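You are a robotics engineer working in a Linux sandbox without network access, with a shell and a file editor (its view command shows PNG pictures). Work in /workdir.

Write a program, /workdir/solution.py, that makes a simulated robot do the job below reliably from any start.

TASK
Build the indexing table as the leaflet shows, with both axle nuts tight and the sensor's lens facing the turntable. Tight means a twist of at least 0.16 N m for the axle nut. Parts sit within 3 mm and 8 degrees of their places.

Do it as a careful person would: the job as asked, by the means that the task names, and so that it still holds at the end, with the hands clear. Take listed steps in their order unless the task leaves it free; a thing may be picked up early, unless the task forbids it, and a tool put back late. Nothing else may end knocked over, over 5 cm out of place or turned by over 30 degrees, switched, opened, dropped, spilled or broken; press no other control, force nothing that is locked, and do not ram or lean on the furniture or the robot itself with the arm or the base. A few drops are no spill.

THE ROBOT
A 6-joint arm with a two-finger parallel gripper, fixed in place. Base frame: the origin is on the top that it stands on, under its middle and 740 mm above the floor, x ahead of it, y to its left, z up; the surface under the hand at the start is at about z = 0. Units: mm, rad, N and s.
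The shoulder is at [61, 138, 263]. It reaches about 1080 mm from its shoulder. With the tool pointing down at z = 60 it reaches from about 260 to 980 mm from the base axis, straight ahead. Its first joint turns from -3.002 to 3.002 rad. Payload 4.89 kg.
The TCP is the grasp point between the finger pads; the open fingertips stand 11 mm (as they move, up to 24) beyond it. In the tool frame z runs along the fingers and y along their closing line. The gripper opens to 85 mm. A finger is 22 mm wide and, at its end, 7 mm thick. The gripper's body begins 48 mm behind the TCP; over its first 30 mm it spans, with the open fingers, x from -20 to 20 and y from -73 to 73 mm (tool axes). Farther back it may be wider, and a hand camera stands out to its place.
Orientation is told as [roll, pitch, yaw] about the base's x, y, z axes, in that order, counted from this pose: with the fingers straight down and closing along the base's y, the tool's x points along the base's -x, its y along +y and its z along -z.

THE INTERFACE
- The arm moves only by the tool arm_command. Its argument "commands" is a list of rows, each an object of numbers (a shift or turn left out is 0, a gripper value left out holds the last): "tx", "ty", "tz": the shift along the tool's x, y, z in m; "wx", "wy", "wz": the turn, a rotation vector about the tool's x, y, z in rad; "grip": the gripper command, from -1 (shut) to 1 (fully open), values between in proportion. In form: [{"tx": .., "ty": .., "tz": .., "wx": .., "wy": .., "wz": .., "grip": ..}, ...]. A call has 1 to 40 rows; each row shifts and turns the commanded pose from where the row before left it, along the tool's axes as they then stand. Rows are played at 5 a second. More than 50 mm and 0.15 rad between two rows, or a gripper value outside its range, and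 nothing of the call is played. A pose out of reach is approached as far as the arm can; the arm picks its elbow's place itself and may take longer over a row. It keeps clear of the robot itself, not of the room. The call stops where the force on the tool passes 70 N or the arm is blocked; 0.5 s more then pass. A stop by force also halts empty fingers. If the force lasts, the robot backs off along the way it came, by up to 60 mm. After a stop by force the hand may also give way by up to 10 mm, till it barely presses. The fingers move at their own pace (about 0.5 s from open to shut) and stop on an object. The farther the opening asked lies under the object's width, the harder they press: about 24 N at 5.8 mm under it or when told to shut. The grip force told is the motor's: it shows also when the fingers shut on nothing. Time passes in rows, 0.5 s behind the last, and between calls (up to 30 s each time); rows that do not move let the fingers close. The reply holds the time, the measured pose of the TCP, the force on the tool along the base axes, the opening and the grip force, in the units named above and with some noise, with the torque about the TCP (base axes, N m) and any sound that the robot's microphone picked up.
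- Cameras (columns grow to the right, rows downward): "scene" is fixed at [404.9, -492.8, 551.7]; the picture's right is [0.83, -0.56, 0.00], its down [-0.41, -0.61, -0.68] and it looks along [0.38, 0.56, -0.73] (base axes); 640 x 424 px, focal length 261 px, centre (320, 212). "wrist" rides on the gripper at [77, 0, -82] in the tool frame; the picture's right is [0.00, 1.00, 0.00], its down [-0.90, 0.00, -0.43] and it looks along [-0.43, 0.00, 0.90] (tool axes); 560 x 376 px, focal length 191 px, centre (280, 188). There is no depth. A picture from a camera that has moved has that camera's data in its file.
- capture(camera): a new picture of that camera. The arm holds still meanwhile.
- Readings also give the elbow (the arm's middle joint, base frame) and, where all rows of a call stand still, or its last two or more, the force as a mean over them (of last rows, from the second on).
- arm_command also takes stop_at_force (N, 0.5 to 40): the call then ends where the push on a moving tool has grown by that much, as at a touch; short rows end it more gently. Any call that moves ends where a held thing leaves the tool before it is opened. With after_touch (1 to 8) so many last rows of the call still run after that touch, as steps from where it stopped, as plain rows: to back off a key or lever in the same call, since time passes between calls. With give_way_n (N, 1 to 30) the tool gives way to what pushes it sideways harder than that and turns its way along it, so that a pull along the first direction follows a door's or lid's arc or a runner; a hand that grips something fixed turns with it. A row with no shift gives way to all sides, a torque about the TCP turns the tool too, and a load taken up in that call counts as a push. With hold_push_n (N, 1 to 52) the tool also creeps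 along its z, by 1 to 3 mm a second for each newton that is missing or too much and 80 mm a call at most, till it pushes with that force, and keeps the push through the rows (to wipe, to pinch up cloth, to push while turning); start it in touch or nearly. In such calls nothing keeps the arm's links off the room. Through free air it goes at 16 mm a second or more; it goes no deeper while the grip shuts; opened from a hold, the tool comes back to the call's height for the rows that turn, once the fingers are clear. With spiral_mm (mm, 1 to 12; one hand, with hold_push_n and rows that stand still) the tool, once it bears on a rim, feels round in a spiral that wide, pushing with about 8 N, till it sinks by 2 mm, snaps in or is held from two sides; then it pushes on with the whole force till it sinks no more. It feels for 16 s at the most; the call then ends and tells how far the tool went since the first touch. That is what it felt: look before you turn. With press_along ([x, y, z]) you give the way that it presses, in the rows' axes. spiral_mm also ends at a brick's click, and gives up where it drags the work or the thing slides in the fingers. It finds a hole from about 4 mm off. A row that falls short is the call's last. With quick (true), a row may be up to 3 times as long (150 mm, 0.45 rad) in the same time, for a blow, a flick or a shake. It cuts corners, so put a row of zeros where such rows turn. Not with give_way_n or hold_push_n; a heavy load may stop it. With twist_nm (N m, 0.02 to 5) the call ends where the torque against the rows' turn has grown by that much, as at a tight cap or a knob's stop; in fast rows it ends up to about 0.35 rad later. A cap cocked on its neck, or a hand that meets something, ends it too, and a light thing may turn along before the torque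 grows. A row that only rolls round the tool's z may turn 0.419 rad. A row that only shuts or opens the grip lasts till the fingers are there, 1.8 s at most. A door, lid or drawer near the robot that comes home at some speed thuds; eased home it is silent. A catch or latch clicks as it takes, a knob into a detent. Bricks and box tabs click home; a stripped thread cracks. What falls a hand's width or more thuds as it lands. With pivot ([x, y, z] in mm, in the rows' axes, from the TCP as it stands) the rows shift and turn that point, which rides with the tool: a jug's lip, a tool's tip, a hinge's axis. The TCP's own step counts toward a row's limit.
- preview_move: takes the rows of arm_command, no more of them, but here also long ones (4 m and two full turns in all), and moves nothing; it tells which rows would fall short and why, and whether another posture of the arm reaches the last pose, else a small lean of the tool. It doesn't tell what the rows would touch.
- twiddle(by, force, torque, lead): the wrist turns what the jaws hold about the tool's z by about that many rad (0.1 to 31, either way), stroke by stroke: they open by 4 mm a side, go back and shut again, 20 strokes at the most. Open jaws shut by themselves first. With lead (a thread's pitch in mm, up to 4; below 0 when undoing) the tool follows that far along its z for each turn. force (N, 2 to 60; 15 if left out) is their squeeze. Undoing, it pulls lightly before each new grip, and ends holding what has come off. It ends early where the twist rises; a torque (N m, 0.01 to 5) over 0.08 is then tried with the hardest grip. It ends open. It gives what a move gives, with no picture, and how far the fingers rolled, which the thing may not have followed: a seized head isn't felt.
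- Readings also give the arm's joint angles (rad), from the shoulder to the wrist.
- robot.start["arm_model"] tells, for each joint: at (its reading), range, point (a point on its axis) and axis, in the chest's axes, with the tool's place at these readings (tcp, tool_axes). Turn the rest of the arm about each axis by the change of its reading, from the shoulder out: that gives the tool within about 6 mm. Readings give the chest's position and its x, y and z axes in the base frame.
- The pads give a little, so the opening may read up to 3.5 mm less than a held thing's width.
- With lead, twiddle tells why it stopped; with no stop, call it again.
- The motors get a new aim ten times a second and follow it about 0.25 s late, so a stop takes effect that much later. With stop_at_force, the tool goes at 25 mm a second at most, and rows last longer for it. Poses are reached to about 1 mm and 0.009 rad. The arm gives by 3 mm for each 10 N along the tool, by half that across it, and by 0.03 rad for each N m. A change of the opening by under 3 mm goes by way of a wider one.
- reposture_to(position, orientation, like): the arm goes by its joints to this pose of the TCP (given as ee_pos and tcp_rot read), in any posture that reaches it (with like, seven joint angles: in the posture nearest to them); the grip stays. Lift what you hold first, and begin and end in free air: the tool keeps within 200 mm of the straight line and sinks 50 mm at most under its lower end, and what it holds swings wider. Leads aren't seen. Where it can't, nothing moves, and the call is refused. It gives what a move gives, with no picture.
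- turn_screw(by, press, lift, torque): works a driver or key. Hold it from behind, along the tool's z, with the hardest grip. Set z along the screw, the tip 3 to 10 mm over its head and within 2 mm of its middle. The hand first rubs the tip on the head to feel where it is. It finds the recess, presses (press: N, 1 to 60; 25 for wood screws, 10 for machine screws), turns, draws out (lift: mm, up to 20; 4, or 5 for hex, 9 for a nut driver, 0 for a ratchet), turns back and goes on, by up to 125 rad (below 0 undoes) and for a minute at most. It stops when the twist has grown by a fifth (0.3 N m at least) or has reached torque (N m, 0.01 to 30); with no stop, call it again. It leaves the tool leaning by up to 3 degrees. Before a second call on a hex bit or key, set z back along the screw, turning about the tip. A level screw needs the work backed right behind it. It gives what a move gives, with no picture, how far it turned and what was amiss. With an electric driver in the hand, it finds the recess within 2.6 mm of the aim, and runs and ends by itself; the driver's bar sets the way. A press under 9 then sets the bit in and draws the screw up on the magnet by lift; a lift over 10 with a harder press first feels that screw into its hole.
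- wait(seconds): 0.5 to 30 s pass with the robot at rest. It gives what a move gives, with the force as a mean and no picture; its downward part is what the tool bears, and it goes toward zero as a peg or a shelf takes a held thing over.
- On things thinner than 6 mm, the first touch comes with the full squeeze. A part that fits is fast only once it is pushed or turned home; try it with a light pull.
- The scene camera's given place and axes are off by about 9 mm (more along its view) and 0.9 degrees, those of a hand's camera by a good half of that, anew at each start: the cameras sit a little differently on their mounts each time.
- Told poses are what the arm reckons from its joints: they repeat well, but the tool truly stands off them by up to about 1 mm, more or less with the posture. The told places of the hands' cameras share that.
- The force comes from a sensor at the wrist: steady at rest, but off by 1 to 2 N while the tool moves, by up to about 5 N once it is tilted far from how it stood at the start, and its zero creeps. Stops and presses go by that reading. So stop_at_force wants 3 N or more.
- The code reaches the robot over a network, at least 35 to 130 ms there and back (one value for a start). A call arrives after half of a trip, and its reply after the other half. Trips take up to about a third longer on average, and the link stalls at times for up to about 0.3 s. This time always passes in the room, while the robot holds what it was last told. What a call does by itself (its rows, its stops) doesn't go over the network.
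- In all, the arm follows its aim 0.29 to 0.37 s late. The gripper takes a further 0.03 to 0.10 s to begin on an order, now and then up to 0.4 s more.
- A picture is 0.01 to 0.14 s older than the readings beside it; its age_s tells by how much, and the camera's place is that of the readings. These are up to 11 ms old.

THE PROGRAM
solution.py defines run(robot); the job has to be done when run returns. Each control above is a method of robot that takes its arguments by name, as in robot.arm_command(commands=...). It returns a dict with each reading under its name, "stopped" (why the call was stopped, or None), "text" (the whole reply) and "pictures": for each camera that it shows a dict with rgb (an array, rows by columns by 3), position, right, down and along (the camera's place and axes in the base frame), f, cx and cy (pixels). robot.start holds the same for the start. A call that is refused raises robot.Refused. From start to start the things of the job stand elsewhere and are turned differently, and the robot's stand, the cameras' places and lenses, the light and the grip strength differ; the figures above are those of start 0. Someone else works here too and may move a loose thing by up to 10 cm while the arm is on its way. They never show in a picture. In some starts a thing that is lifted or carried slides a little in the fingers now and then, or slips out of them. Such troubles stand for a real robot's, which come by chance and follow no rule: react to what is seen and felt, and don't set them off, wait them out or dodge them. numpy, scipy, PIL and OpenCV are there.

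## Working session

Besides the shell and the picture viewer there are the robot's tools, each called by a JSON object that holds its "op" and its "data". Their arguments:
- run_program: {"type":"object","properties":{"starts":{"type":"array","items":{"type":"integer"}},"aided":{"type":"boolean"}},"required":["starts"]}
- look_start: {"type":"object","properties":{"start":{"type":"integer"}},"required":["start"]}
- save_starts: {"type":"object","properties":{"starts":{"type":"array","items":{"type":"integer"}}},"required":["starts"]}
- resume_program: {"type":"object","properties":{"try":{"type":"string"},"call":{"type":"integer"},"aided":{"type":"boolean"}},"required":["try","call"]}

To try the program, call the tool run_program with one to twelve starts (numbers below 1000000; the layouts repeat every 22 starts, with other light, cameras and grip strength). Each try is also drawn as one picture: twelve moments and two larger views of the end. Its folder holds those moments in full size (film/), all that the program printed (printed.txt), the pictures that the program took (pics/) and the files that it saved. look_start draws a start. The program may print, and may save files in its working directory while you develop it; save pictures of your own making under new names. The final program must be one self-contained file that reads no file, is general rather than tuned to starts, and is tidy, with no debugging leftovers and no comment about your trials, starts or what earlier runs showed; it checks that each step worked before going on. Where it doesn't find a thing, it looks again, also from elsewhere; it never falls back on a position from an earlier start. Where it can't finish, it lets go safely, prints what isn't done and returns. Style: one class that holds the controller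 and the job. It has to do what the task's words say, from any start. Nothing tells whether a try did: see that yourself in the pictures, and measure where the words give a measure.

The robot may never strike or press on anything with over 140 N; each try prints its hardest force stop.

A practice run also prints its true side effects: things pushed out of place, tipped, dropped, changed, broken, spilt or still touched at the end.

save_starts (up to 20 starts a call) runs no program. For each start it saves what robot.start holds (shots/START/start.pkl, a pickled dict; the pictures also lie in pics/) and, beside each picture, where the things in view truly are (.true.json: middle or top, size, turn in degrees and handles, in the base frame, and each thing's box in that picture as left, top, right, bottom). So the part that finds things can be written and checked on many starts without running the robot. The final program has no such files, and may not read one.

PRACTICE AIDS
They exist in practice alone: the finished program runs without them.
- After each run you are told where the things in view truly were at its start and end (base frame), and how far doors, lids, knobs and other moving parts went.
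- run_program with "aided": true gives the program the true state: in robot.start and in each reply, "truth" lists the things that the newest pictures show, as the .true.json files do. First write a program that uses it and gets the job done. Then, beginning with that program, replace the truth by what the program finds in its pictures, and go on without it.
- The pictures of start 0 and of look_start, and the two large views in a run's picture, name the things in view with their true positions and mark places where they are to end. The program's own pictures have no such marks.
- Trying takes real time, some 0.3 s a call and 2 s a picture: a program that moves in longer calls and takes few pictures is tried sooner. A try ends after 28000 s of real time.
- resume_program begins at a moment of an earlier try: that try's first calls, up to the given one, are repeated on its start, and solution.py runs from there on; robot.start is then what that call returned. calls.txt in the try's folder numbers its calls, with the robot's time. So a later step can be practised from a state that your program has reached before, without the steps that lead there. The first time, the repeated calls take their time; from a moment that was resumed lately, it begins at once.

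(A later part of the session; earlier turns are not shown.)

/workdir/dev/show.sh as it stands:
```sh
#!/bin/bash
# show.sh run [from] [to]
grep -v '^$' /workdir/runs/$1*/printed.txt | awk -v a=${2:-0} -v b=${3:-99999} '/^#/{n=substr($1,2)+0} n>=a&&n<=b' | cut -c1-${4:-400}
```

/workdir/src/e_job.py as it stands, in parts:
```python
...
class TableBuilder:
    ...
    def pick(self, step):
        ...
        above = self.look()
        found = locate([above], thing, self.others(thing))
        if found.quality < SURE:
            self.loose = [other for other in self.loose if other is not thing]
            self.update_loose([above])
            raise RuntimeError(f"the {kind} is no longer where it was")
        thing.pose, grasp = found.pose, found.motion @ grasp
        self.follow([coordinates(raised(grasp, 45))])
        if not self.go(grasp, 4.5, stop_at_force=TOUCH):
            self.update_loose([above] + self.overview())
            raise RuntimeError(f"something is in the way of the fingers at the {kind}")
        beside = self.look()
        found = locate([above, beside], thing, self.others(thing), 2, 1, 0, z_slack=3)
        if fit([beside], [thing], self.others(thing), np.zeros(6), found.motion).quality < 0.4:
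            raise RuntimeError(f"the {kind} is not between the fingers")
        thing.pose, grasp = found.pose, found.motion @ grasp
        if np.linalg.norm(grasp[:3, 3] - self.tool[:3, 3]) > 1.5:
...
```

```bash
cd /workdir; dev/show.sh 013_start1 233 290 230 | sed 's/stop_at_force/saf/; s/<fit_part//; s/<<lambda>//' | grep -v 'still_there' | cut -c1-210
```

```text
#233 t675 follow<travel<pick n8  p[299.1, 503.6, 124.1] r[-0.002, 0.003, 0.789] F[1.1, -0.2, 0.0] M-0.01 w42.3 g0.0 
#234 t677 grip<pick n2  p[299.0, 503.6, 124.1] r[-0.002, 0.003, 0.789] F[1.0, -0.2, 0.0] M-0.01 w64.4 g0.0 
#235 PIC 44 look<pick
    FIT pick nest q0.73 n111 [298.46 503.20 -1.92 y0.0 t0.0] d[ 0.18  0.35 -0.  ] dy0.0 TRUE [298.00 503.00 0.00 y95.0 t0.0] 0
#236 t678 follow<pick n4  p[298.6, 503.7, 66.8] r[0.003, -0.003, 0.789] F[0.9, -0.2, 1.4] M0.0 w64.4 g0.0 
#237 t681 go<pick n13 {'saf': 7.0} p[298.4, 503.7, 22.0] r[0.003, -0.003, 0.789] F[0.9, 0.0, 0.2] M-0.01 w64.4 g0.2 
#238 PIC 45 look<pick
    FIT pick nest q0.80 n224 [298.49 503.39 -2.23 y0.0 t0.0] d[ 0.04  0.19 -0.3 ] dy0.0 TRUE [298.00 503.00 0.00 y95.0 t0.0] 0
    FIT pick nest q0.84 n113 [298.49 503.39 -2.23 y0.0 t0.0] d[ 0.04  0.19 -0.3 ] dy0.0 TRUE [298.00 503.00 0.00 y95.0 t0.0] 0
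#239 t683 grip<pick n2  p[298.4, 503.7, 22.1] r[0.003, -0.003, 0.789] F[0.6, 0.2, 0.5] M-0.01 w47.6 g41.1 
#240 t684 go<pick n5  p[298.4, 503.7, 46.7] r[0.003, -0.003, 0.789] F[0.4, -0.2, -0.2] M-0.03 w47.6 g40.4 
#241 t687 follow<travel<place n10  p[155.0, 469.7, 112.5] r[0.004, -0.003, 0.513] F[0.8, -0.8, 0.5] M-0.01 w47.6 g40.9 
#242 PIC 46 look<place
    FIT see_carried nest q0.65 n92 [154.69 469.03 88.18 y-15.8 t0.1] d[-0.02 -0.48 -0.03] dy-0.0 TRUE [154.00 470.00 90.00 y79.0 t0.0] 0
    FIT see_built base q0.65 n376 [104.75 479.55 -1.13 y89.8 t0.0] d[ 0.11 -0.12  0.02] dy0.0 TRUE [105.00 480.00 0.00 y90.0 t0.0] 0
    FIT see_built drive wheel q0.82 n36 [105.19 569.35 20.87 y90.0 t0.0] d[ 0.08 -0.2   0.  ] dy0.2 TRUE [105.00 569.60 22.00 y90.0 t0.0] 0
    FIT see_built star wheel q0.00 n0 [104.70 469.55 27.87 y89.5 t0.0] d[0. 0. 0.] dy0.0 TRUE [105.00 470.00 29.00 y-180.0 t0.0] 0
    FIT see_built hand wheel q0.71 n23 [105.11 569.23 54.87 y-0.1 t0.0] d[ 0.01 -0.32  0.  ] dy0.1 TRUE [105.00 570.00 56.00 y0.0 t0.0] 0
    FIT see_built turntable q0.74 n127 [104.55 469.67 54.87 y-0.4 t0.0] d[-0.15  0.12 -0.  ] dy0.1 TRUE [104.00 470.00 56.00 y90.0 t0.0] 0
#243 t689 go<place n6 {'saf': 7.0} p[155.2, 470.5, 96.4] r[0.004, -0.003, 0.513] F[1.1, 0.0, 1.1] M-0.01 w47.6 g40.6 
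#244 t690 go<settle<place n3  p[155.2, 470.6, 96.5] r[0.004, -0.003, 0.513] F[1.7, -0.7, 1.0] M-0.01 w47.6 g40.8 
#245 t692 go<settle<place n3  p[155.0, 469.4, 96.5] r[0.004, -0.003, 0.513] F[1.0, -0.2, 0.5] M-0.01 w47.6 g41.2 
#246 t694 go<push_home<place n10 {'saf': 7.0} p[154.9, 469.6, 84.0] r[0.004, -0.003, 0.513] F[0.4, -0.8, 2.2] M-0.01 w47.6 g40.9 stopped in row 10: the force on the tool changed by as much as was ask
#247 t696 grip<release<place n2  p[154.9, 469.6, 84.0] r[0.004, -0.003, 0.513] F[0.1, -0.9, 0.8] M-0.01 w57.5 g0.0 
#248 t697 follow<release<place n4  p[154.8, 469.3, 129.0] r[0.004, -0.003, 0.513] F[0.6, -0.5, 0.5] M-0.03 w57.5 g0.1 
#249 t699 follow<travel<look_from n5  p[214.7, 468.2, 134.8] r[0.004, -0.003, 0.513] F[0.4, -0.2, 0.3] M-0.01 w57.5 g0.0 
#250 PIC 47 look<look_from<see_on_peg
    FIT see_built base q0.70 n355 [105.04 479.64 -1.16 y89.9 t0.0] d[ 0.29  0.09 -0.03] dy0.1 TRUE [105.00 480.00 0.00 y90.0 t0.0] 0
    FIT see_built drive wheel q0.81 n45 [105.29 569.54 20.84 y89.9 t0.0] d[ 0.02 -0.1   0.  ] dy-0.2 TRUE [105.00 569.60 22.00 y90.0 t0.0] 0
    FIT see_built star wheel q0.00 n0 [105.01 469.64 27.84 y89.6 t0.0] d[0. 0. 0.] dy0.0 TRUE [105.00 470.00 29.00 y180.0 t0.0] 0
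    FIT see_built hand wheel q0.56 n24 [105.27 569.33 54.84 y-0.0 t0.0] d[ 0.   -0.32  0.  ] dy0.0 TRUE [105.00 570.00 56.00 y0.0 t0.0] 0
    FIT see_built turntable q0.79 n106 [104.63 469.86 54.84 y-0.5 t0.0] d[-0.38  0.22 -0.  ] dy-0.2 TRUE [104.00 470.00 56.00 y89.0 t0.0] 0
    PEG nest h-1.83 [154.95 469.25 59.01 y-15.4 t0.0] TRUE [154.00 469.00 62.00 y80.0 t0.0] 0
#251 t702 follow<travel<pick n11  p[-44.0, 456.4, 125.8] r[0.002, 0.003, 1.178] F[0.9, -1.1, 1.1] M-0.01 w57.5 g0.1 
#252 t703 grip<pick n2  p[-44.0, 456.4, 125.8] r[0.002, 0.003, 1.178] F[1.0, -1.1, 1.2] M-0.01 w63.7 g0.1 
#253 PIC 48 look<pick
    FIT pick nest q0.71 n111 [-43.60 456.78 -2.28 y0.0 t0.0] d[0.4  0.32 0.  ] dy0.0 TRUE [-44.00 457.00 0.00 y13.0 t0.0] 0
#254 t705 follow<pick n4  p[-43.1, 457.2, 66.1] r[-0.005, 0.0, 1.178] F[0.6, -0.2, 0.0] M-0.02 w63.7 g0.0 
#255 t708 go<pick n12 {'saf': 7.0} p[-43.1, 456.7, 21.4] r[-0.005, 0.0, 1.178] F[0.2, -0.3, 1.1] M-0.01 w63.7 g0.0 
#256 PIC 49 look<pick
    FIT pick nest q0.77 n225 [-43.56 457.04 -2.49 y0.0 t0.0] d[ 0.03  0.26 -0.21] dy0.0 TRUE [-44.00 457.00 0.00 y13.0 t0.0] 0
    FIT pick nest q0.80 n114 [-43.56 457.04 -2.49 y0.0 t0.0] d[ 0.03  0.26 -0.21] dy0.0 TRUE [-44.00 457.00 0.00 y13.0 t0.0] 0
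#257 t710 grip<pick n2  p[-43.1, 456.7, 21.5] r[-0.005, 0.0, 1.178] F[-0.3, -0.4, 1.0] M-0.01 w47.6 g40.5 
#258 t712 go<pick n5  p[-42.8, 457.2, 45.9] r[-0.005, 0.0, 1.178] F[-0.3, -0.2, -0.1] M-0.02 w47.6 g40.7 
#259 t714 follow<travel<place n11  p[105.1, 519.6, 111.6] r[-0.005, -0.002, 1.431] F[0.4, 0.0, 0.5] M-0.01 w47.6 g40.4 
#260 PIC 50 look<place
    FIT see_carried nest q0.61 n92 [105.22 519.46 87.87 y14.5 t0.1] d[ 0.36  0.2  -0.04] dy-0.0 TRUE [105.00 519.00 90.00 y27.0 t0.0] 0
    FIT see_built base q0.67 n367 [104.51 479.33 -1.18 y89.8 t0.0] d[-0.52 -0.31 -0.02] dy-0.1 TRUE [105.00 480.00 0.00 y90.0 t0.0] 0
    FIT see_built drive wheel q0.59 n7 [104.93 569.33 20.82 y89.7 t0.0] d[0.06 0.   0.  ] dy-0.1 TRUE [105.00 569.60 22.00 y90.0 t0.0] 0
    FIT see_built star wheel q0.00 n0 [104.47 469.33 27.82 y89.5 t0.0] d[0. 0. 0.] dy0.0 TRUE [105.00 470.00 29.00 y180.0 t0.0] 0
    FIT see_built hand wheel q0.00 n0 [104.87 569.33 54.82 y-0.1 t0.0] d[0. 0. 0.] dy0.0 TRUE [105.00 570.00 56.00 y0.0 t0.0] 0
    FIT see_built turntable q0.65 n233 [104.35 469.38 54.82 y-1.1 t0.0] d[-0.12  0.05 -0.  ] dy-0.6 TRUE [104.00 470.00 56.00 y89.0 t0.0] 0
#261 t716 go<place n6 {'saf': 7.0} p[105.0, 518.9, 95.8] r[-0.003, -0.002, 1.422] F[0.9, -0.6, -0.1] M-0.01 w47.6 g40.4 
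#262 t719 go<push_home<place n9 {'saf': 7.0} p[104.8, 518.9, 83.3] r[-0.003, 0.0, 1.422] F[0.0, 2.6, 5.1] M-0.02 w47.6 g40.9 
#263 t720 grip<release<place n2  p[104.8, 518.8, 83.4] r[-0.003, 0.0, 1.422] F[0.0, 0.9, 0.9] M-0.02 w57.5 g0.0 
#264 t722 follow<release<place n4  p[104.7, 518.7, 127.1] r[-0.003, 0.0, 1.422] F[0.6, -0.5, 0.0] M-0.02 w57.5 g0.1 
#265 t724 follow<travel<look_from n5  p[165.0, 517.0, 134.9] r[-0.003, -0.002, 1.422] F[0.5, -0.4, -0.1] M-0.01 w57.5 g0.1 
#266 PIC 51 look<look_from<see_on_peg
    FIT see_built base q0.74 n399 [104.62 478.56 -1.15 y89.9 t0.0] d[ 0.1  -0.77  0.03] dy0.1 TRUE [105.00 480.00 0.00 y90.0 t0.0] 0
    FIT see_built drive wheel q0.85 n39 [104.98 568.76 20.85 y90.0 t0.0] d[ 0.17  0.2  -0.  ] dy0.1 TRUE [105.00 569.60 22.00 y90.0 t0.0] 0
    FIT see_built star wheel q0.00 n0 [104.60 468.56 27.85 y89.6 t0.0] d[0. 0. 0.] dy0.0 TRUE [105.00 469.00 29.00 y180.0 t0.0] 0
    FIT see_built hand wheel q0.39 n8 [104.79 568.58 54.85 y-0.0 t0.0] d[-0.02  0.02 -0.  ] dy-0.0 TRUE [105.00 570.00 56.00 y0.0 t0.0] 0
    FIT see_built turntable q0.81 n236 [104.48 468.59 54.85 y-1.3 t0.0] d[-0.12  0.03 -0.  ] dy-0.3 TRUE [105.00 469.00 56.00 y90.0 t0.0] 0
Trying again: the nest is not on its peg.
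#267 t728 follow<travel<pick n15  p[319.6, 599.1, 125.1] r[0.003, -0.182, -0.002] F[1.2, -0.2, 1.4] M-0.01 w57.5 g0.0 
#268 t729 grip<pick n2  p[319.6, 599.1, 125.1] r[0.003, -0.182, 0.0] F[1.2, -0.2, 2.2] M-0.01 w64.9 g0.1 
#269 PIC 52 look<pick
    FIT pick nest q0.75 n112 [319.83 598.74 -1.98 y0.0 t0.0] d[-0.07 -0.07  0.  ] dy0.0 TRUE [320.00 599.00 0.00 y-73.0 t0.0] 0
#270 t730 follow<pick n4  p[319.4, 598.4, 69.3] r[0.001, -0.18, 0.0] F[0.0, 0.0, 0.4] M-0.01 w64.9 g0.1 
#271 t734 go<pick n12 {'saf': 7.0} p[319.4, 598.3, 24.2] r[0.001, -0.18, 0.0] F[-0.1, -0.1, 0.6] M0.0 w64.9 g0.2 
#272 PIC 53 look<pick
    FIT pick nest q0.67 n226 [319.91 598.72 -1.79 y0.0 t0.0] d[ 0.08 -0.02  0.19] dy0.0 TRUE [320.00 599.00 0.00 y-73.0 t0.0] 0
    FIT pick nest q0.62 n114 [319.91 598.72 -1.79 y0.0 t0.0] d[ 0.08 -0.02  0.19] dy0.0 TRUE [320.00 599.00 0.00 y-73.0 t0.0] 0
#273 t735 grip<pick n2  p[319.4, 598.3, 24.4] r[0.001, -0.18, 0.0] F[0.7, -0.3, 0.6] M0.01 w48.1 g40.6 
#274 t737 go<pick n7  p[319.1, 598.4, 66.7] r[0.001, -0.18, 0.0] F[0.6, 0.0, 0.0] M-0.03 w48.1 g40.1 
#275 t741 follow<travel<place n15  p[105.3, 518.3, 114.4] r[0.005, -0.176, 1.283] F[0.4, 0.1, 0.1] M-0.01 w48.1 g40.4 
#276 PIC 54 look<place
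    FIT see_carried nest q0.61 n92 [105.22 518.73 88.13 y73.6 t0.4] d[ 0.39  0.26 -0.02] dy0.0 TRUE [105.00 519.00 62.00 y27.0 t0.0] 0
    FIT see_built base q0.67 n327 [104.68 478.71 -1.16 y89.9 t0.0] d[ 0.06  0.15 -0.01] dy0.0 TRUE [105.00 480.00 0.00 y90.0 t0.0] 0
    FIT see_built drive wheel q0.79 n11 [104.92 568.75 20.84 y90.0 t0.0] d[ 0.08  0.04 -0.  ] dy-0.0 TRUE [105.00 569.60 22.00 y90.0 t0.0] 0
    FIT see_built star wheel q0.00 n0 [104.66 468.71 27.84 y89.7 t0.0] d[0. 0. 0.] dy0.0 TRUE [105.00 469.00 29.00 y180.0 t0.0] 0
    FIT see_built hand wheel q0.00 n0 [104.84 568.71 54.84 y-0.0 t0.0] d[0. 0. 0.] dy0.0 TRUE [105.00 570.00 56.00 y0.0 t0.0] 0
    FIT see_built turntable q0.64 n211 [104.62 468.64 54.84 y-1.1 t0.0] d[-0.04 -0.07  0.  ] dy0.2 TRUE [105.00 469.00 56.00 y90.0 t0.0] 0
#277 t743 go<place n7 {'saf': 7.0} p[105.6, 519.4, 101.7] r[0.005, -0.178, 1.283] F[0.3, 0.7, 1.3] M0.0 w48.1 g41.1 stopped in row 7: the force on the tool changed by as much as was aske
#278 t744 go<settle<place n3  p[105.5, 518.1, 102.0] r[0.005, -0.176, 1.283] F[0.7, 1.0, 1.2] M0.01 w48.1 g40.7 
#279 t745 go<push_home<place n11 {'saf': 7.0} p[105.7, 518.3, 100.8] r[0.005, -0.176, 1.283] F[0.6, 0.2, 1.6] M0.01 w48.1 g40.5 stopped in row 4: the force on the tool changed by as much as was aske
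#280 t763 push_home<place n5 {'spiral_mm': 3, 'hold_push_n': 9, 'press_along': [0.1750927769143183, -0.0049227391806925536, 0.9845396315595383]} p[103.0, 517.7, 100.1] r[0.002, -0.18, 1.281] F[2.7, -0.9, 8.4] M
    TEXT mean force: [0.61, 0.62, 7.84] | moment: [-0.08, -0.06, 0.0] | joints allow a turn about the tool's z of: [2.967, -2.967] | the tool went since the first touch: [-2.8, -0.6, -0.1]
#281 t764 go<push_home<place n11 {'saf': 7.0} p[103.1, 517.8, 100.3] r[0.003, -0.18, 1.279] F[0.1, -0.2, 2.8] M-0.01 w48.1 g40.5 stopped in row 3: the force on the tool changed by as much as was aske
#282 t768 push_home<place n16 {'hold_push_n': 9, 'press_along': [0.17902957342582415, -0.0029515266510697497, 0.9838392654948243]} p[102.1, 518.3, 100.1] r[0.002, -0.18, 1.283] F[-0.7, -0.7, 9.1] M-0.06 w48.1 g
    TEXT moment: [-0.05, -0.02, -0.06] | joints allow a turn about the tool's z of: [2.967, -2.967]
#283 t769 go<push_home<place n11 {'saf': 7.0} p[102.0, 518.3, 100.3] r[0.003, -0.182, 1.285] F[0.5, -0.1, 3.0] M0.0 w48.1 g40.6 stopped in row 4: the force on the tool changed by as much as was aske
#284 t786 push_home<place n5 {'spiral_mm': 3, 'hold_push_n': 9, 'press_along': [0.18099690144058161, -0.0029504465729052465, 0.9834792405200675]} p[100.0, 516.9, 100.3] r[0.003, -0.176, 1.288] F[1.6, -1.0, 7.9]
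    TEXT mean force: [0.62, 0.51, 7.84] | moment: [-0.12, -0.08, 0.0] | joints allow a turn about the tool's z of: [2.967, -2.967] | the tool went since the first touch: [-2.6, -0.9, 0.1]
#285 t787 go<push_home<place n11 {'saf': 7.0} p[99.6, 517.1, 100.4] r[0.003, -0.178, 1.279] F[0.9, -0.2, 3.6] M0.01 w48.1 g40.9 stopped in row 3: the force on the tool changed by as much as was aske
#286 t791 push_home<place n16 {'hold_push_n': 9, 'press_along': [0.17706152929301175, -0.00295259492313156, 0.9841953551138307]} p[99.5, 517.4, 100.1] r[0.002, -0.18, 1.281] F[0.1, -1.0, 9.5] M-0.02 w48.1 g41.0
    TEXT moment: [0.0, 0.07, -0.02] | joints allow a turn about the tool's z of: [2.967, -2.967]
#287 t792 go<push_home<place n11 {'saf': 7.0} p[99.3, 517.4, 100.3] r[0.003, -0.181, 1.281] F[0.5, -0.5, 3.7] M0.01 w48.1 g40.7 stopped in row 3: the force on the tool changed by as much as was aske
Trying again: the nest does not go home.
#288 t795 follow<travel<set_down n11  p[247.2, 505.7, 59.0] r[0.004, -0.174, 1.831] F[0.7, 0.4, 0.3] M0.02 w48.1 g40.9 
#289 t800 go<set_down<let_go n21 {'saf': 7.0} p[247.5, 504.7, 24.2] r[0.004, -0.176, 1.831] F[0.4, -0.1, 1.6] M0.0 w48.1 g40.0 stopped in row 20: the force on the tool changed by as much as was ask
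#290 t801 grip<release<set_down n2  p[247.5, 504.7, 24.2] r[0.004, -0.176, 1.831] F[0.7, 0.2, 0.5] M0.01 w58.4 g0.0 
```

```bash
cd /workdir; ls; wc -l src/*.py dev/*; cat src/a_head.py src/b_shapes.py
```

```text
dev
pics
runs
shots
solution.py
src
start0
tmp
   13 src/a_head.py
  109 src/b_shapes.py
  430 src/c_vision.py
  105 src/d_planning.py
  464 src/e_job.py
   32 dev/ba.py
   30 dev/common.py
   75 dev/dims.py
   37 dev/lib0.py
   45 dev/lib1.py
    2 dev/mk.sh
   83 dev/mock.py
    4 dev/mocks.sh
   11 dev/mont.py
   27 dev/rect.py
    3 dev/show.sh
    2 dev/sum.sh
   65 dev/wrap.py
 1537 total
"""Builds the Geneva indexing table of the leaflet.

Every part is modelled as a stack of prisms.  The edges of these models are
fitted to the wrist camera's pictures: to calibrate the camera's mount, to find
the parts, to see how they lie in the fingers and to check that they are home.
Units are mm, rad and N, in the robot's base frame.
"""
from types import SimpleNamespace as Record

import cv2
import numpy as np
from scipy.spatial.transform import Rotation


# ---------------------------------------------------------------- part models
# A footprint is a function (x, y) -> signed distance, negative inside.

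def disc(radius, cx=0.0, cy=0.0):
    return lambda x, y: np.hypot(x - cx, y - cy) - radius


def box(half_x, half_y, cx=0.0, cy=0.0):
    return lambda x, y: np.maximum(abs(x - cx) - half_x, abs(y - cy) - half_y)


def cut(body, hole):
    return lambda x, y: np.maximum(body(x, y), -hole(x, y))


def fourfold(shape):
    return lambda x, y: shape(np.maximum(abs(x), abs(y)), np.minimum(abs(x), abs(y)))


def slot(x, y):
    return np.maximum(abs(x - y) / 2 ** 0.5 - 3.7, 25.0 - (x + y) / 2 ** 0.5)


def crank(x, y):
    return np.maximum(abs(y) - 20.0 + 0.15 * x, abs(x - 47.0) - 28.0)


def lobes(x, y):
    phase = abs(np.arctan2(y, x) * 8 / np.pi % 1 - 0.5)
    return np.hypot(x, y) - 19.3 - 3.4 * phase


def arrow(x, y):
    head = np.maximum(-x, (abs(y) + 0.8 * (x - 8.0)) / 1.28)
    return np.minimum(head, box(4.5, 2.2, -2.5)(x, y))


def outward(shape, xy):
    x, y = xy.T
    slope = np.c_[shape(x + 0.01, y) - shape(x - 0.01, y), shape(x, y + 0.01) - shape(x, y - 0.01)]
    return slope / (np.linalg.norm(slope, axis=1, keepdims=True) + 1e-12)


def prism(shape, low, high, bevel=0.0, weight=1.0):
    """An upright solid, with points and outward normals along its outline."""
    cell = 0.25
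    xs, ys = np.arange(-135, 135, cell), np.arange(-80, 80, cell)
    inside = (shape(*np.meshgrid(xs, ys)) < 0).astype(np.uint8)
    points = []
    for loop in cv2.findContours(inside, cv2.RETR_LIST, cv2.CHAIN_APPROX_NONE)[0]:
        count = int(5 * (len(loop) * cell) ** 0.5)
        pixels = loop[np.linspace(0, len(loop), count, endpoint=False).astype(int), 0]
        points.append(np.c_[xs[pixels[:, 0]], ys[pixels[:, 1]]])
    xy = np.vstack(points)
    for _ in range(3):
        xy = xy - outward(shape, xy) * shape(*xy.T)[:, None]
    normal = outward(shape, xy)
    along = 0.8 * normal[:, ::-1] * [-1, 1]
    smooth = np.maximum(abs(shape(*(xy + along).T)), abs(shape(*(xy - along).T))) < 0.13
    return Record(shape=shape, low=low, high=high, bevel=bevel, weight=weight,
                  xy=xy[smooth], normal=normal[smooth])


MODELS = {
    "base": [prism(box(130, 70), 0, 12, 1.5), prism(box(43.15, 7.15, -75, -58), 12.4, 12.4),
             prism(box(10, 10, -112), 12, 62, 1.1), prism(box(6, 6, -112), 62, 78, 1.2),
             prism(disc(5, -10), 12, 77, 0.5, 0), prism(disc(4, -10), 77, 89, 0.9, 0.3),
             prism(disc(5, 90), 12, 71, 0.5, 0), prism(disc(4, 90), 71, 83, 0.9, 0.3)],
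    "long spacer": [prism(cut(disc(10.9), disc(5.3)), 0, 17)],
    "short spacer": [prism(cut(disc(10.9), disc(5.3)), 0, 10)],
    "drive wheel": [prism(cut(disc(56), disc(73, 100)), 0, 16), prism(crank, 0, 6, 0, 0.5),
                    prism(disc(16), 16, 34, 1.0, 0.2), prism(box(10, 10), 34, 47, 1.5, 0.3),
                    prism(disc(5.1), 47, 47), prism(disc(3.3, 70.7), 6, 17, 0, 0)],
    "star wheel": [prism(fourfold(cut(cut(disc(71), disc(56.6, 100)), slot)), 0, 8),
                   prism(disc(19), 8, 27, 1.0, 0.2), prism(box(11, 11), 27, 46, 1.5, 0.3),
                   prism(disc(5.1), 46, 46)],
    "hand wheel": [prism(cut(lobes, box(10.2, 10.2)), 0, 14)],
    "turntable": [prism(cut(disc(75), disc(19)), 0, 6), prism(cut(disc(21), box(11.2, 11.2)), 0, 20),
                  prism(fourfold(disc(4, 50)), 6, 13, 0.8, 0.3)],
    "nut": [prism(disc(14.2), 0, 14, 0.9), prism(disc(4.2), 14, 14)],
    "nest": [prism(cut(disc(24), disc(20.5)), 0, 16), prism(disc(22), 0, 7, 0, 0),
             prism(disc(4.3), 7, 7)],
    "sensor": [prism(box(12, 12), 14, 28, 1.0), prism(box(12, 12), 0, 14, 0, 0), prism(arrow, 28.4, 28.4),
               prism(box(2, 6, 14), 14, 26, 0, 0)],
}


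def traits(count, colour, inner, outer, period, width=0.0, grip_low=0.0):
    """How a part is told (its colour at the inner radius, bare mat at the outer one), after
    what turn it looks the same (0: round), and how wide and how far down it is gripped."""
    return Record(count=count, colour=colour, inner=inner, outer=outer, period=period,
                  width=width, grip_low=grip_low)


FULL, QUARTER = 2 * np.pi, np.pi / 2
PARTS = {
    "base": traits(1, "slate", 58, 158, FULL),
    "long spacer": traits(1, "yellow", 8, 19, 0, 22, 8.5),
    "short spacer": traits(1, "red", 8, 19, 0, 22, 3.0),
    "drive wheel": traits(1, "orange", 50, 66, FULL, 32, 19.0),
    "star wheel": traits(1, "grey", 38, 77, QUARTER, 38, 11.0),
    "hand wheel": traits(1, "blue", 17, 28, QUARTER, 42, 2.5),
    "turntable": traits(1, "grey", 69, 82, QUARTER, 42, 8.0),
    "nut": traits(2, "grey", 10, 22, 0, 28.5, 3.0),
    "nest": traits(4, "grey", 20, 31, 0, 48, 3.0),
    "sensor": traits(1, "yellow", 10, 24, FULL, 24, 12.0),
}
```

```bash
cd /workdir; cat src/c_vision.py
```

```text
# ------------------------------------------------------------------- geometry

def wrap(angle, period=2 * np.pi):
    return (angle + period / 2) % period - period / 2


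def turn_z(angle):
    c, s = np.cos(angle), np.sin(angle)
    return np.array([[c, -s, 0.0], [s, c, 0.0], [0.0, 0.0, 1.0]])


def frame(position, axes):
    pose = np.eye(4)
    pose[:3, :3], pose[:3, 3] = axes, position
    return pose


def placed(x, y, z, yaw=0.0):
    return frame([x, y, z], turn_z(yaw))


def yaw_of(pose):
    return np.arctan2(pose[1, 0], pose[0, 0])


def motion_about(pivot, step):
    """The rigid motion that turns by step[3:] about the pivot and shifts by step[:3]."""
    axes = Rotation.from_rotvec(step[3:]).as_matrix()
    return frame(pivot + step[:3] - axes @ pivot, axes)


def moved(thing, motion):
    return Record(kind=thing.kind, pose=motion @ thing.pose)


def gap(pose, other):
    return np.hypot(*(pose[:2, 3] - other[:2, 3]))


def apply(pose, points):
    return points @ pose[:3, :3].T + pose[:3, 3]


def unapply(pose, points):
    return (points - pose[:3, 3]) @ pose[:3, :3]


# --------------------------------------------------------------------- vision

FAINT = 2.5  # the gradient below which an edge is lost in the grain


def tip_reach(opening):
    """How far the fingertips stand beyond the TCP."""
    return np.sqrt(57.0 ** 2 - (opening / 2 - 5.0) ** 2) - 32.7


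def make_view(picture, tool, opening):
    """Prepares a picture: its colour gradient, its tint and the told camera pose."""
    rgb = picture["rgb"].astype(np.float32)
    lifted = 80 * (rgb / 110) ** 1.4
    grey = lifted.mean(axis=2, keepdims=True)
    vivid = cv2.GaussianBlur(grey + 2.5 * (lifted - grey), (0, 0), 0.65)
    logs = np.log(cv2.GaussianBlur(rgb, (0, 0), 0.9) + 6)
    axes = Rotation.from_matrix(np.c_[picture["right"], picture["down"], picture["along"]])
    told = frame(picture["position"], axes.as_matrix())
    return Record(told=told, camera=told, tool=tool, opening=opening, f=picture["f"],
                  centre=np.array([picture["cx"], picture["cy"]]) - 0.5,
                  gradient=[cv2.Scharr(vivid, -1, *order) / 32 for order in ((1, 0), (0, 1))],
                  tint=logs[..., [1, 1]] - logs[..., [0, 2]], lit=rgb[..., 1] > 60,
                  clear=np.ones(rgb.shape[:2], np.uint8))


def mount_view(view, mount, margin=2):
    """Corrects a wrist view for the camera's mount and masks the gripper out of it."""
    view.camera = view.told @ mount
    half, tip = view.opening / 2, tip_reach(view.opening)
    finger = [(half, tip), (half + 7, tip), (half + 15, tip - 20), (half + 17, tip - 38), (half, tip - 38)]
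    knuckle = [(half + 3, tip - 37), (half + 31, tip - 44), (half + 31, -75), (7, -75)]
    palm = [(0, -48), (30, -48), (30, -75), (0, -75)]
    view.clear[:] = 1
    for profile, depth in ((finger, 11), (knuckle, 19), (palm, 20)):
        for side in (1, -1):
            corners = np.array([(x, side * y, z) for y, z in profile for x in (-depth, depth)])
            pixels = project(view, apply(view.tool, corners)).round().astype(np.int32)
            cv2.fillConvexPoly(view.clear, cv2.convexHull(pixels), 0)
    view.clear = cv2.erode(view.clear, np.ones((2 * margin + 1,) * 2), borderValue=0)
    return view


def project(view, points):
    q = unapply(view.camera, points)
    return q[..., :2] / np.maximum(q[..., 2:], 1.0) * view.f + view.centre


def sample(image, pixels, order=cv2.INTER_LINEAR):
    """The image's values at a two-dimensional array of pixel places; 0 outside."""
    pixels = np.clip(pixels, -9, 9999).astype(np.float32)
    return cv2.remap(image, pixels[..., 0], pixels[..., 1], order)


def height_of(kind):
    return max(solid.high for solid in MODELS[kind])


def hidden(points, eye, thing):
    """Which of the points the thing hides from the eye."""
    points, eye = unapply(thing.pose, points), unapply(thing.pose, eye)
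    covered = np.zeros(len(points), bool)
    rise = np.clip((height_of(thing.kind) - points[:, 2]) / np.maximum(eye[2] - points[:, 2], 1.0), 0, 1)
    run = rise[:, None] * (eye[:2] - points[:, :2]) / 2
    apart = np.hypot(*(points[:, :2] + run).T) - np.hypot(*run.T)
    if not ((rise > 0) & (apart < PARTS[thing.kind].outer + 14)).any():
        return covered
    for solid in MODELS[thing.kind]:
        under = np.flatnonzero((points[:, 2] < solid.high - solid.bevel - 0.1) & ~covered)
        if solid.high == solid.low or not len(under):
            continue
        p = points[under]
        steps = 4 + int((solid.high - solid.low) / 3)
        z = np.linspace(np.maximum(solid.low, p[:, 2] + 0.1), solid.high - solid.bevel, steps)
        share = (z - p[:, 2]) / np.maximum(eye[2] - p[:, 2], 1.0)
        xy = p[:, :2] + share[..., None] * (eye[:2] - p[:, :2])
        margin = np.minimum(0.08 * (z - p[:, 2]) - 0.05, 1.0)
        covered[under] = (solid.shape(xy[..., 0], xy[..., 1]) < margin).any(axis=0)
    return covered


def visible_edges(view, thing, others=()):
    """Points, tangents and weights of the edges of a thing that the view can see."""
    eye = unapply(thing.pose, view.camera[:3, 3])
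    rows = []
    for solid in MODELS[thing.kind]:
        if not solid.weight:
            continue
        slope = ((eye[:2] - solid.xy) * solid.normal).sum(axis=1) / max(eye[2] - solid.high, 1.0)
        tangent = np.c_[-solid.normal[:, 1], solid.normal[:, 0], np.zeros(len(slope))]
        near_trust = 0.1 if solid.bevel else 0.6 if solid.high > solid.low else 1.0
        ones = np.ones(len(slope))
        rows.append(np.c_[solid.xy - solid.bevel * solid.normal, solid.high * ones, tangent,
                          solid.weight * np.where(slope > -0.1, near_trust, 1.0)])
        foot = np.c_[solid.xy, solid.low * ones, tangent, 0.1 * solid.weight * ones]
        rows.append(foot[slope * (solid.high - solid.low) > 1.5])
    rows = np.vstack(rows)
    points = apply(thing.pose, rows[:, :3])
    keep = sample(view.clear, project(view, points)[None], cv2.INTER_NEAREST)[0] > 0
    for blocker in [thing] + [other for other in others if other is not thing]:
        if keep.any():
            keep[keep] = ~hidden(points[keep], view.camera[:3, 3], blocker)
    return Record(points=points[keep], tangents=rows[keep, 3:6] @ thing.pose[:3, :3].T,
                  weights=rows[keep, 6])


def image_normals(view, points, tangents):
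    pixels = project(view, points)
    along = project(view, points + 0.1 * tangents) - pixels
    along /= np.linalg.norm(along, axis=-1, keepdims=True) + 1e-9
    return pixels, along[..., ::-1] * [1, -1]


def match_edges(view, edges, spread):
    """For each edge point: its normal, the distance to the picture's edge and that edge's strength."""
    pixels, normals = image_normals(view, edges.points, edges.tangents)
    steps = np.arange(-2.5 * spread - 0.5, 2.5 * spread + 0.6, 0.25)
    line = pixels[:, None] + steps[:, None] * normals[:, None]
    gx, gy = (sample(g, line, cv2.INTER_CUBIC) for g in view.gradient)
    nx, ny = normals[:, :1, None], normals[:, 1:, None]
    strength = np.linalg.norm(gx * nx + gy * ny, axis=2)
    askew = np.linalg.norm(gx * ny - gy * nx, axis=2)[:, 1:-1]
    left, mid, right = strength[:, :-2], strength[:, 1:-1], strength[:, 2:]
    peaks = (mid >= left) & (mid > right) & (askew < 0.6 * mid)
    merit = peaks * np.sqrt(mid) * np.exp(-0.5 * (steps[1:-1] / spread) ** 2)
    best = np.arange(len(pixels)), merit.argmax(axis=1)
    bend = np.minimum(left[best] - 2 * mid[best] + right[best], -1e-6)
    shift = np.clip(0.5 * (left[best] - right[best]) / bend, -0.5, 0.5)
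    return normals, steps[1:-1][best[1]] + 0.25 * shift, mid[best] * peaks[best]


def edge_equations(view, thing, others, pivot, spread):
    """Linear equations that pull a thing's edges onto the picture's.

    Their unknowns are the thing's shift and turn (base axes, about the
    pivot), then the camera's shift and turn (its own axes).
    """
    edges = visible_edges(view, thing, others)
    if len(edges.points) < 5:
        return None
    normals, miss, strength = match_edges(view, edges, spread)
    q = unapply(view.camera, edges.points)
    pull = np.c_[normals, -(normals * q[:, :2]).sum(axis=1) / q[:, 2]] * view.f / q[:, 2:]
    pull_base = pull @ view.camera[:3, :3].T
    slopes = np.c_[pull_base, np.cross(edges.points - pivot, pull_base),
                   -pull, np.cross(pull, q)]
    clarity = strength ** 2 / (strength ** 2 + FAINT ** 2)
    weights = edges.weights * clarity / (1 + (miss / (0.4 * spread)) ** 2)
    agreement = edges.weights * (strength > FAINT) * (abs(miss) < 0.7)
    return Record(slopes=slopes, miss=miss, weights=weights, seen=edges.weights.sum(), agreed=agreement.sum())


def fit(views, group, others, slack, start=None, about=None, spreads=(2.0, 1.3, 0.9, 0.8, 0.8)):
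    """The rigid motion that lays a group of things onto the pictures, and how well it does.

    slack tells how far each of the six coordinates may well be off, in the frame `about`.
    """
    result = Record(motion=np.eye(4) if start is None else start, quality=0.0, seen=0.0)
    about = result.motion @ (group[0].pose if about is None else about)
    to_base = np.kron(np.eye(2), about[:3, :3])
    stiffness = 1 / np.maximum(slack, 1e-6) ** 2
    total = np.zeros(6)
    for spread in spreads:
        things = [moved(thing, result.motion) for thing in group]
        found = [edge_equations(view, thing, things + list(others), about[:3, 3], spread)
                 for view in views for thing in things]
        found = [each for each in found if each]
        if not found:
            break
        slopes = np.vstack([each.slopes[:, :6] for each in found]) @ to_base
        weighted = slopes.T * np.concatenate([each.weights for each in found])
        miss = np.concatenate([each.miss for each in found])
        step = np.linalg.solve(weighted @ slopes + np.diag(stiffness), weighted @ miss - stiffness * total)
        total += step
        result.motion = motion_about(about[:3, 3], to_base @ step) @ result.motion
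        result.seen = sum(each.seen for each in found)
        result.quality = sum(each.agreed for each in found) / (result.seen + 3)
    result.pose = result.motion @ group[0].pose
    return result


def search(views, group, others, reach, step, turns=(0.0,)):
    """The level motions, out of a grid, that lay the group on the strongest edges; best first."""
    line = np.arange(-reach, reach + step / 2, step)
    shifts = np.array([(x, y, 0.0) for x in line for y in line])
    pivot = group[0].pose[:3, 3]
    ranking = []
    for turn in turns:
        things = [moved(thing, motion_about(pivot, np.r_[np.zeros(5), turn])) for thing in group]
        score, seen = np.zeros(len(shifts)), 3.0
        for view in views:
            for thing in things:
                edges = visible_edges(view, thing, things + list(others))
                if len(edges.points) < 5:
                    continue
                normals = image_normals(view, edges.points, edges.tangents)[1].astype(np.float32)
                pixels = project(view, edges.points + shifts[:, None])
                gx, gy = (sample(g, pixels) for g in view.gradient)
                across = np.linalg.norm(gx * normals[:, :1] + gy * normals[:, 1:], axis=2)
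                askew = np.linalg.norm(gx * normals[:, 1:] - gy * normals[:, :1], axis=2)
                merit = np.sqrt(np.clip(across - askew, 0, 40)) * sample(view.clear, pixels, cv2.INTER_NEAREST)
                score += merit @ edges.weights
                seen += edges.weights.sum()
        ranking.append((score.max() / seen, np.r_[shifts[score.argmax()], 0, 0, turn]))
    return [motion_about(pivot, step) for _, step in sorted(ranking, key=lambda entry: -entry[0])]


def locate(views, thing, others, reach=6.0, step=1.2, swing=0.15, z_slack=0.0):
    """Finds an upright thing within a reach and a swing of where it is thought to be."""
    part = PARTS[thing.kind]
    turn_step = min(3 * step / part.outer, 0.15)
    count = round(min(swing, part.period / 2) / turn_step)
    starts = search(views, [thing], others, reach, step, turn_step * np.arange(-count, count + 1))
    slack = (9, 9, z_slack, 0, 0, 1 if part.period else 0)
    return max((fit(views, [thing], others, slack, start) for start in starts[:3]), key=lambda f: f.quality)


def locate_held(view, thing):
    """Finds a part in the fingers, where it may have slid or swung about their closing line."""
    part = PARTS[thing.kind]
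    pads = placed(*apply(thing.pose, np.array([0, 0, part.grip_low + 5])), yaw_of(view.tool))
    yaw_slack = 0.1 if part.period else 0
    free = (3, 3, 3, 0.005, 0.1, yaw_slack)
    best = fit([view], [thing], [], free, about=pads)
    slid = np.linalg.norm(best.pose[:3, 3] - thing.pose[:3, 3])
    if best.quality > 0.6 and slid < 1.4 and best.motion[2, 2] > np.cos(0.03):
        return fit([view], [thing], [], (3, 3, 0.25, 0, 0.006, yaw_slack), about=pads)
    for swing in np.arange(-4, 5) * 0.1:
        for slide in range(-12, 4, 3):
            motion = motion_about(pads[:3, 3], np.r_[0, 0, slide, swing * pads[:3, 1]])
            start = search([view], [moved(thing, motion)], [], 9, 1.2)[0] @ motion
            best = max(best, fit([view], [thing], [], free, start, pads), key=lambda f: f.quality)
    return best


def calibrate(views, things, mount, spreads):
    """Fits the camera's mount together with the things' poses, which it updates."""
    for spread in spreads:
        size = 6 + 4 * len(things)
        normal = np.diag(np.r_[[0.01] * 3, [3000.0] * 3, [0.01, 0.01, 0.1, 10.0] * len(things)])
        pull = np.zeros(size)
        for view in views:
            mount_view(view, mount)
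            for index, thing in enumerate(things):
                found = gap(thing.pose, view.camera) < 260 and edge_equations(
                    view, thing, things, thing.pose[:3, 3], spread)
                if found:
                    slots = np.r_[6 + 4 * index:10 + 4 * index, 0:6]
                    slopes = np.delete(found.slopes, [3, 4], axis=1)
                    normal[np.ix_(slots, slots)] += slopes.T * found.weights @ slopes
                    pull[slots] += slopes.T * found.weights @ found.miss
        step = np.linalg.solve(normal, pull)
        mount = mount @ motion_about(np.zeros(3), step[:6])
        for thing, own in zip(things, step[6:].reshape(-1, 4)):
            thing.pose = motion_about(thing.pose[:3, 3], np.insert(own, 3, [0, 0])) @ thing.pose
    for view in views:
        mount_view(view, mount)
    return mount


def colour_masks(view):
    """Sorts the pixels by colour, taking the green mat as the measure of the colour cast."""
    red, blue = view.tint[..., 0], view.tint[..., 1]
    mat = np.array([0.16, 0.13])
    greenish = view.tint[view.lit & (view.clear > 0) & (red > 0.06) & (blue > 0.03)]
    for window in (0.12, 0.06, 0.04):
        near = greenish[np.linalg.norm(greenish - mat, axis=1) < window]
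        if len(near) > 500:
            mat = np.median(near, axis=0)
    is_mat = np.hypot(red - mat[0], blue - mat[1]) < 0.085
    red, blue = mat[0] - 0.17 - red, mat[1] - 0.08 - blue
    return {"mat": is_mat,
            "slate": np.hypot(red + 0.04, blue - 0.085) < 0.065,
            "grey": (np.hypot(red, blue) < 0.13) & (blue - red < 0.09) & ~is_mat,
            "red": (red > 0.22) & (blue > -0.4 * red),
            "orange": (red > 0.3) & (blue < -0.4 * red) & (blue > -2.8 * red),
            "yellow": (red > -0.05) & (blue < -0.22) & (blue < -1.8 * red),
            "blue": (blue > 0.18) & (red < -0.1)}


def bench_map(views, middle, half, cell=2.0):
    """A plan of the bench: for each colour, its share in each cell, by the steepest views."""
    line = np.arange(-half, half, cell)
    points = np.dstack([*np.meshgrid(middle[0] + line, middle[1] + line), np.full((len(line),) * 2, 10.0)])
    shares, total = {}, 1e-9
    for view in views:
        ray = points - view.camera[:3, 3]
        length = np.linalg.norm(ray, axis=2)
        pixels = project(view, points)
        weight = (ray[..., 2] / length) ** 6 * (300 / length) ** 2 * sample(view.clear, pixels, cv2.INTER_NEAREST)
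        total = total + weight
        for colour, mask in colour_masks(view).items():
            shares[colour] = shares.get(colour, 0) + weight * sample(mask.astype(np.float32), pixels)
    return Record(corner=points[0, 0, :2], cell=cell, seen=total > 1e-4,
                  shares={colour: (share / total).astype(np.float32) for colour, share in shares.items()})


def ring_mean(plan, colour, radius):
    line = np.arange(-int(radius / plan.cell) - 2, int(radius / plan.cell) + 3) * plan.cell
    ring = (abs(np.hypot(line, line[:, None]) - radius) <= plan.cell).astype(np.float32)
    return cv2.filter2D(plan.shares[colour], -1, ring / ring.sum(), borderType=cv2.BORDER_CONSTANT)


def likely_spots(plan, kind):
    """Places where a patch of the part's colour and size lies on the mat."""
    part = PARTS[kind]
    score = ring_mean(plan, part.colour, part.inner)
    score *= ring_mean(plan, "mat", part.outer) - ring_mean(plan, "mat", part.inner)
    for _ in range(part.count + 3):
        _, best, _, where = cv2.minMaxLoc(score)
        if best < 0.15:
            return
        yield plan.corner + plan.cell * np.array(where), best
        cv2.circle(score, where, int(part.outer / plan.cell), 0, -1)


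def best_views(views, pose, count=2):
    """The views that show a place best: unhidden, near and from above."""
    def merit(view):
        around = pose[:3, 3] + [[0, 0, 10], [20, 0, 10], [-20, 0, 10], [0, 20, 10], [0, -20, 10]]
        ray = view.camera[:3, 3] - pose[:3, 3]
        clear = sample(view.clear, project(view, around)[None], cv2.INTER_NEAREST).mean()
        return clear ** 4 * ray[2] / (ray @ ray)
    return sorted(views, key=merit, reverse=True)[:count]


def detect(views, plan, kinds, known, table_z):
    """The upright parts of these kinds that lie free on the mat, apart from the known things."""
    finds = []
    for kind in kinds:
        for spot, score in likely_spots(plan, kind):
            thing = Record(kind=kind, pose=placed(*spot, table_z))
            if any(gap(thing.pose, other.pose) < PARTS[other.kind].inner + 8 for other in known):
                continue
            reach = 4 + PARTS[kind].outer / 9
            result = locate(best_views(views, thing.pose), thing, known, reach, reach / 5, FULL)
            if result.quality > 0.4:
                finds.append((result.quality + 0.3 * score, Record(kind=kind, pose=result.pose)))
    taken = []
    for _, thing in sorted(finds, key=lambda find: -find[0]):
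        room = sum(other.kind == thing.kind for other in known + taken) < PARTS[thing.kind].count
        if room and all(gap(thing.pose, other.pose) > PARTS[thing.kind].inner + PARTS[other.kind].inner
                        for other in taken):
            taken.append(thing)
    return taken


def read_plan(plan, layer, points):
    return sample(layer, (points[..., :2] - plan.corner) / plan.cell)


def rough_base(plan):
    """The base as the slate patch shows it; it may still be the wrong way round."""
    for spot, _ in likely_spots(plan, "base"):
        cells = plan.corner + plan.cell * np.argwhere(plan.shares["slate"] > 0.5)[:, ::-1]
        for _ in range(3):
            patch = cells[np.linalg.norm(cells - spot, axis=1) < 150]
            spot = patch.mean(axis=0)
        length = np.linalg.eigh(np.cov(patch.T))[1][:, 1]
        return Record(kind="base", pose=placed(*spot, 0, np.arctan2(length[1], length[0])))
    return None


def rough_mount(views, base):
    """A first guess of the camera's shift on its mount, from where the base seems to be in each view."""
    def sighting(view, turn):
        guesses = (Record(kind="base", pose=base.pose @ placed(0, 0, z, turn)) for z in (-9, 0, 9))
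        return max((locate([view], guess, [], 27, 2.25, z_slack=20) for guess in guesses), key=lambda f: f.quality)

    sightings = max(([sighting(view, turn) for view in views] for turn in (0, np.pi)),
                    key=lambda results: sum(result.quality for result in results))
    good = [(view, result.pose) for view, result in zip(views, sightings) if result.quality > 0.5]
    if len(good) < 4:
        return None
    rows = np.vstack([np.c_[np.eye(3)[:, :2], -view.told[:3, :3]] for view, _ in good])
    seems = np.concatenate([pose[:3, 3] for _, pose in good])
    trust = np.ones(len(seems))
    for _ in range(8):
        solution = np.linalg.lstsq(rows * trust[:, None], seems * trust, rcond=None)[0]
        trust = 1 / np.hypot(1, (rows @ solution - seems) / 2)
    base.pose = placed(*solution[:2], 0, yaw_of(sum(pose for _, pose in good)))
    return placed(*solution[2:])
```

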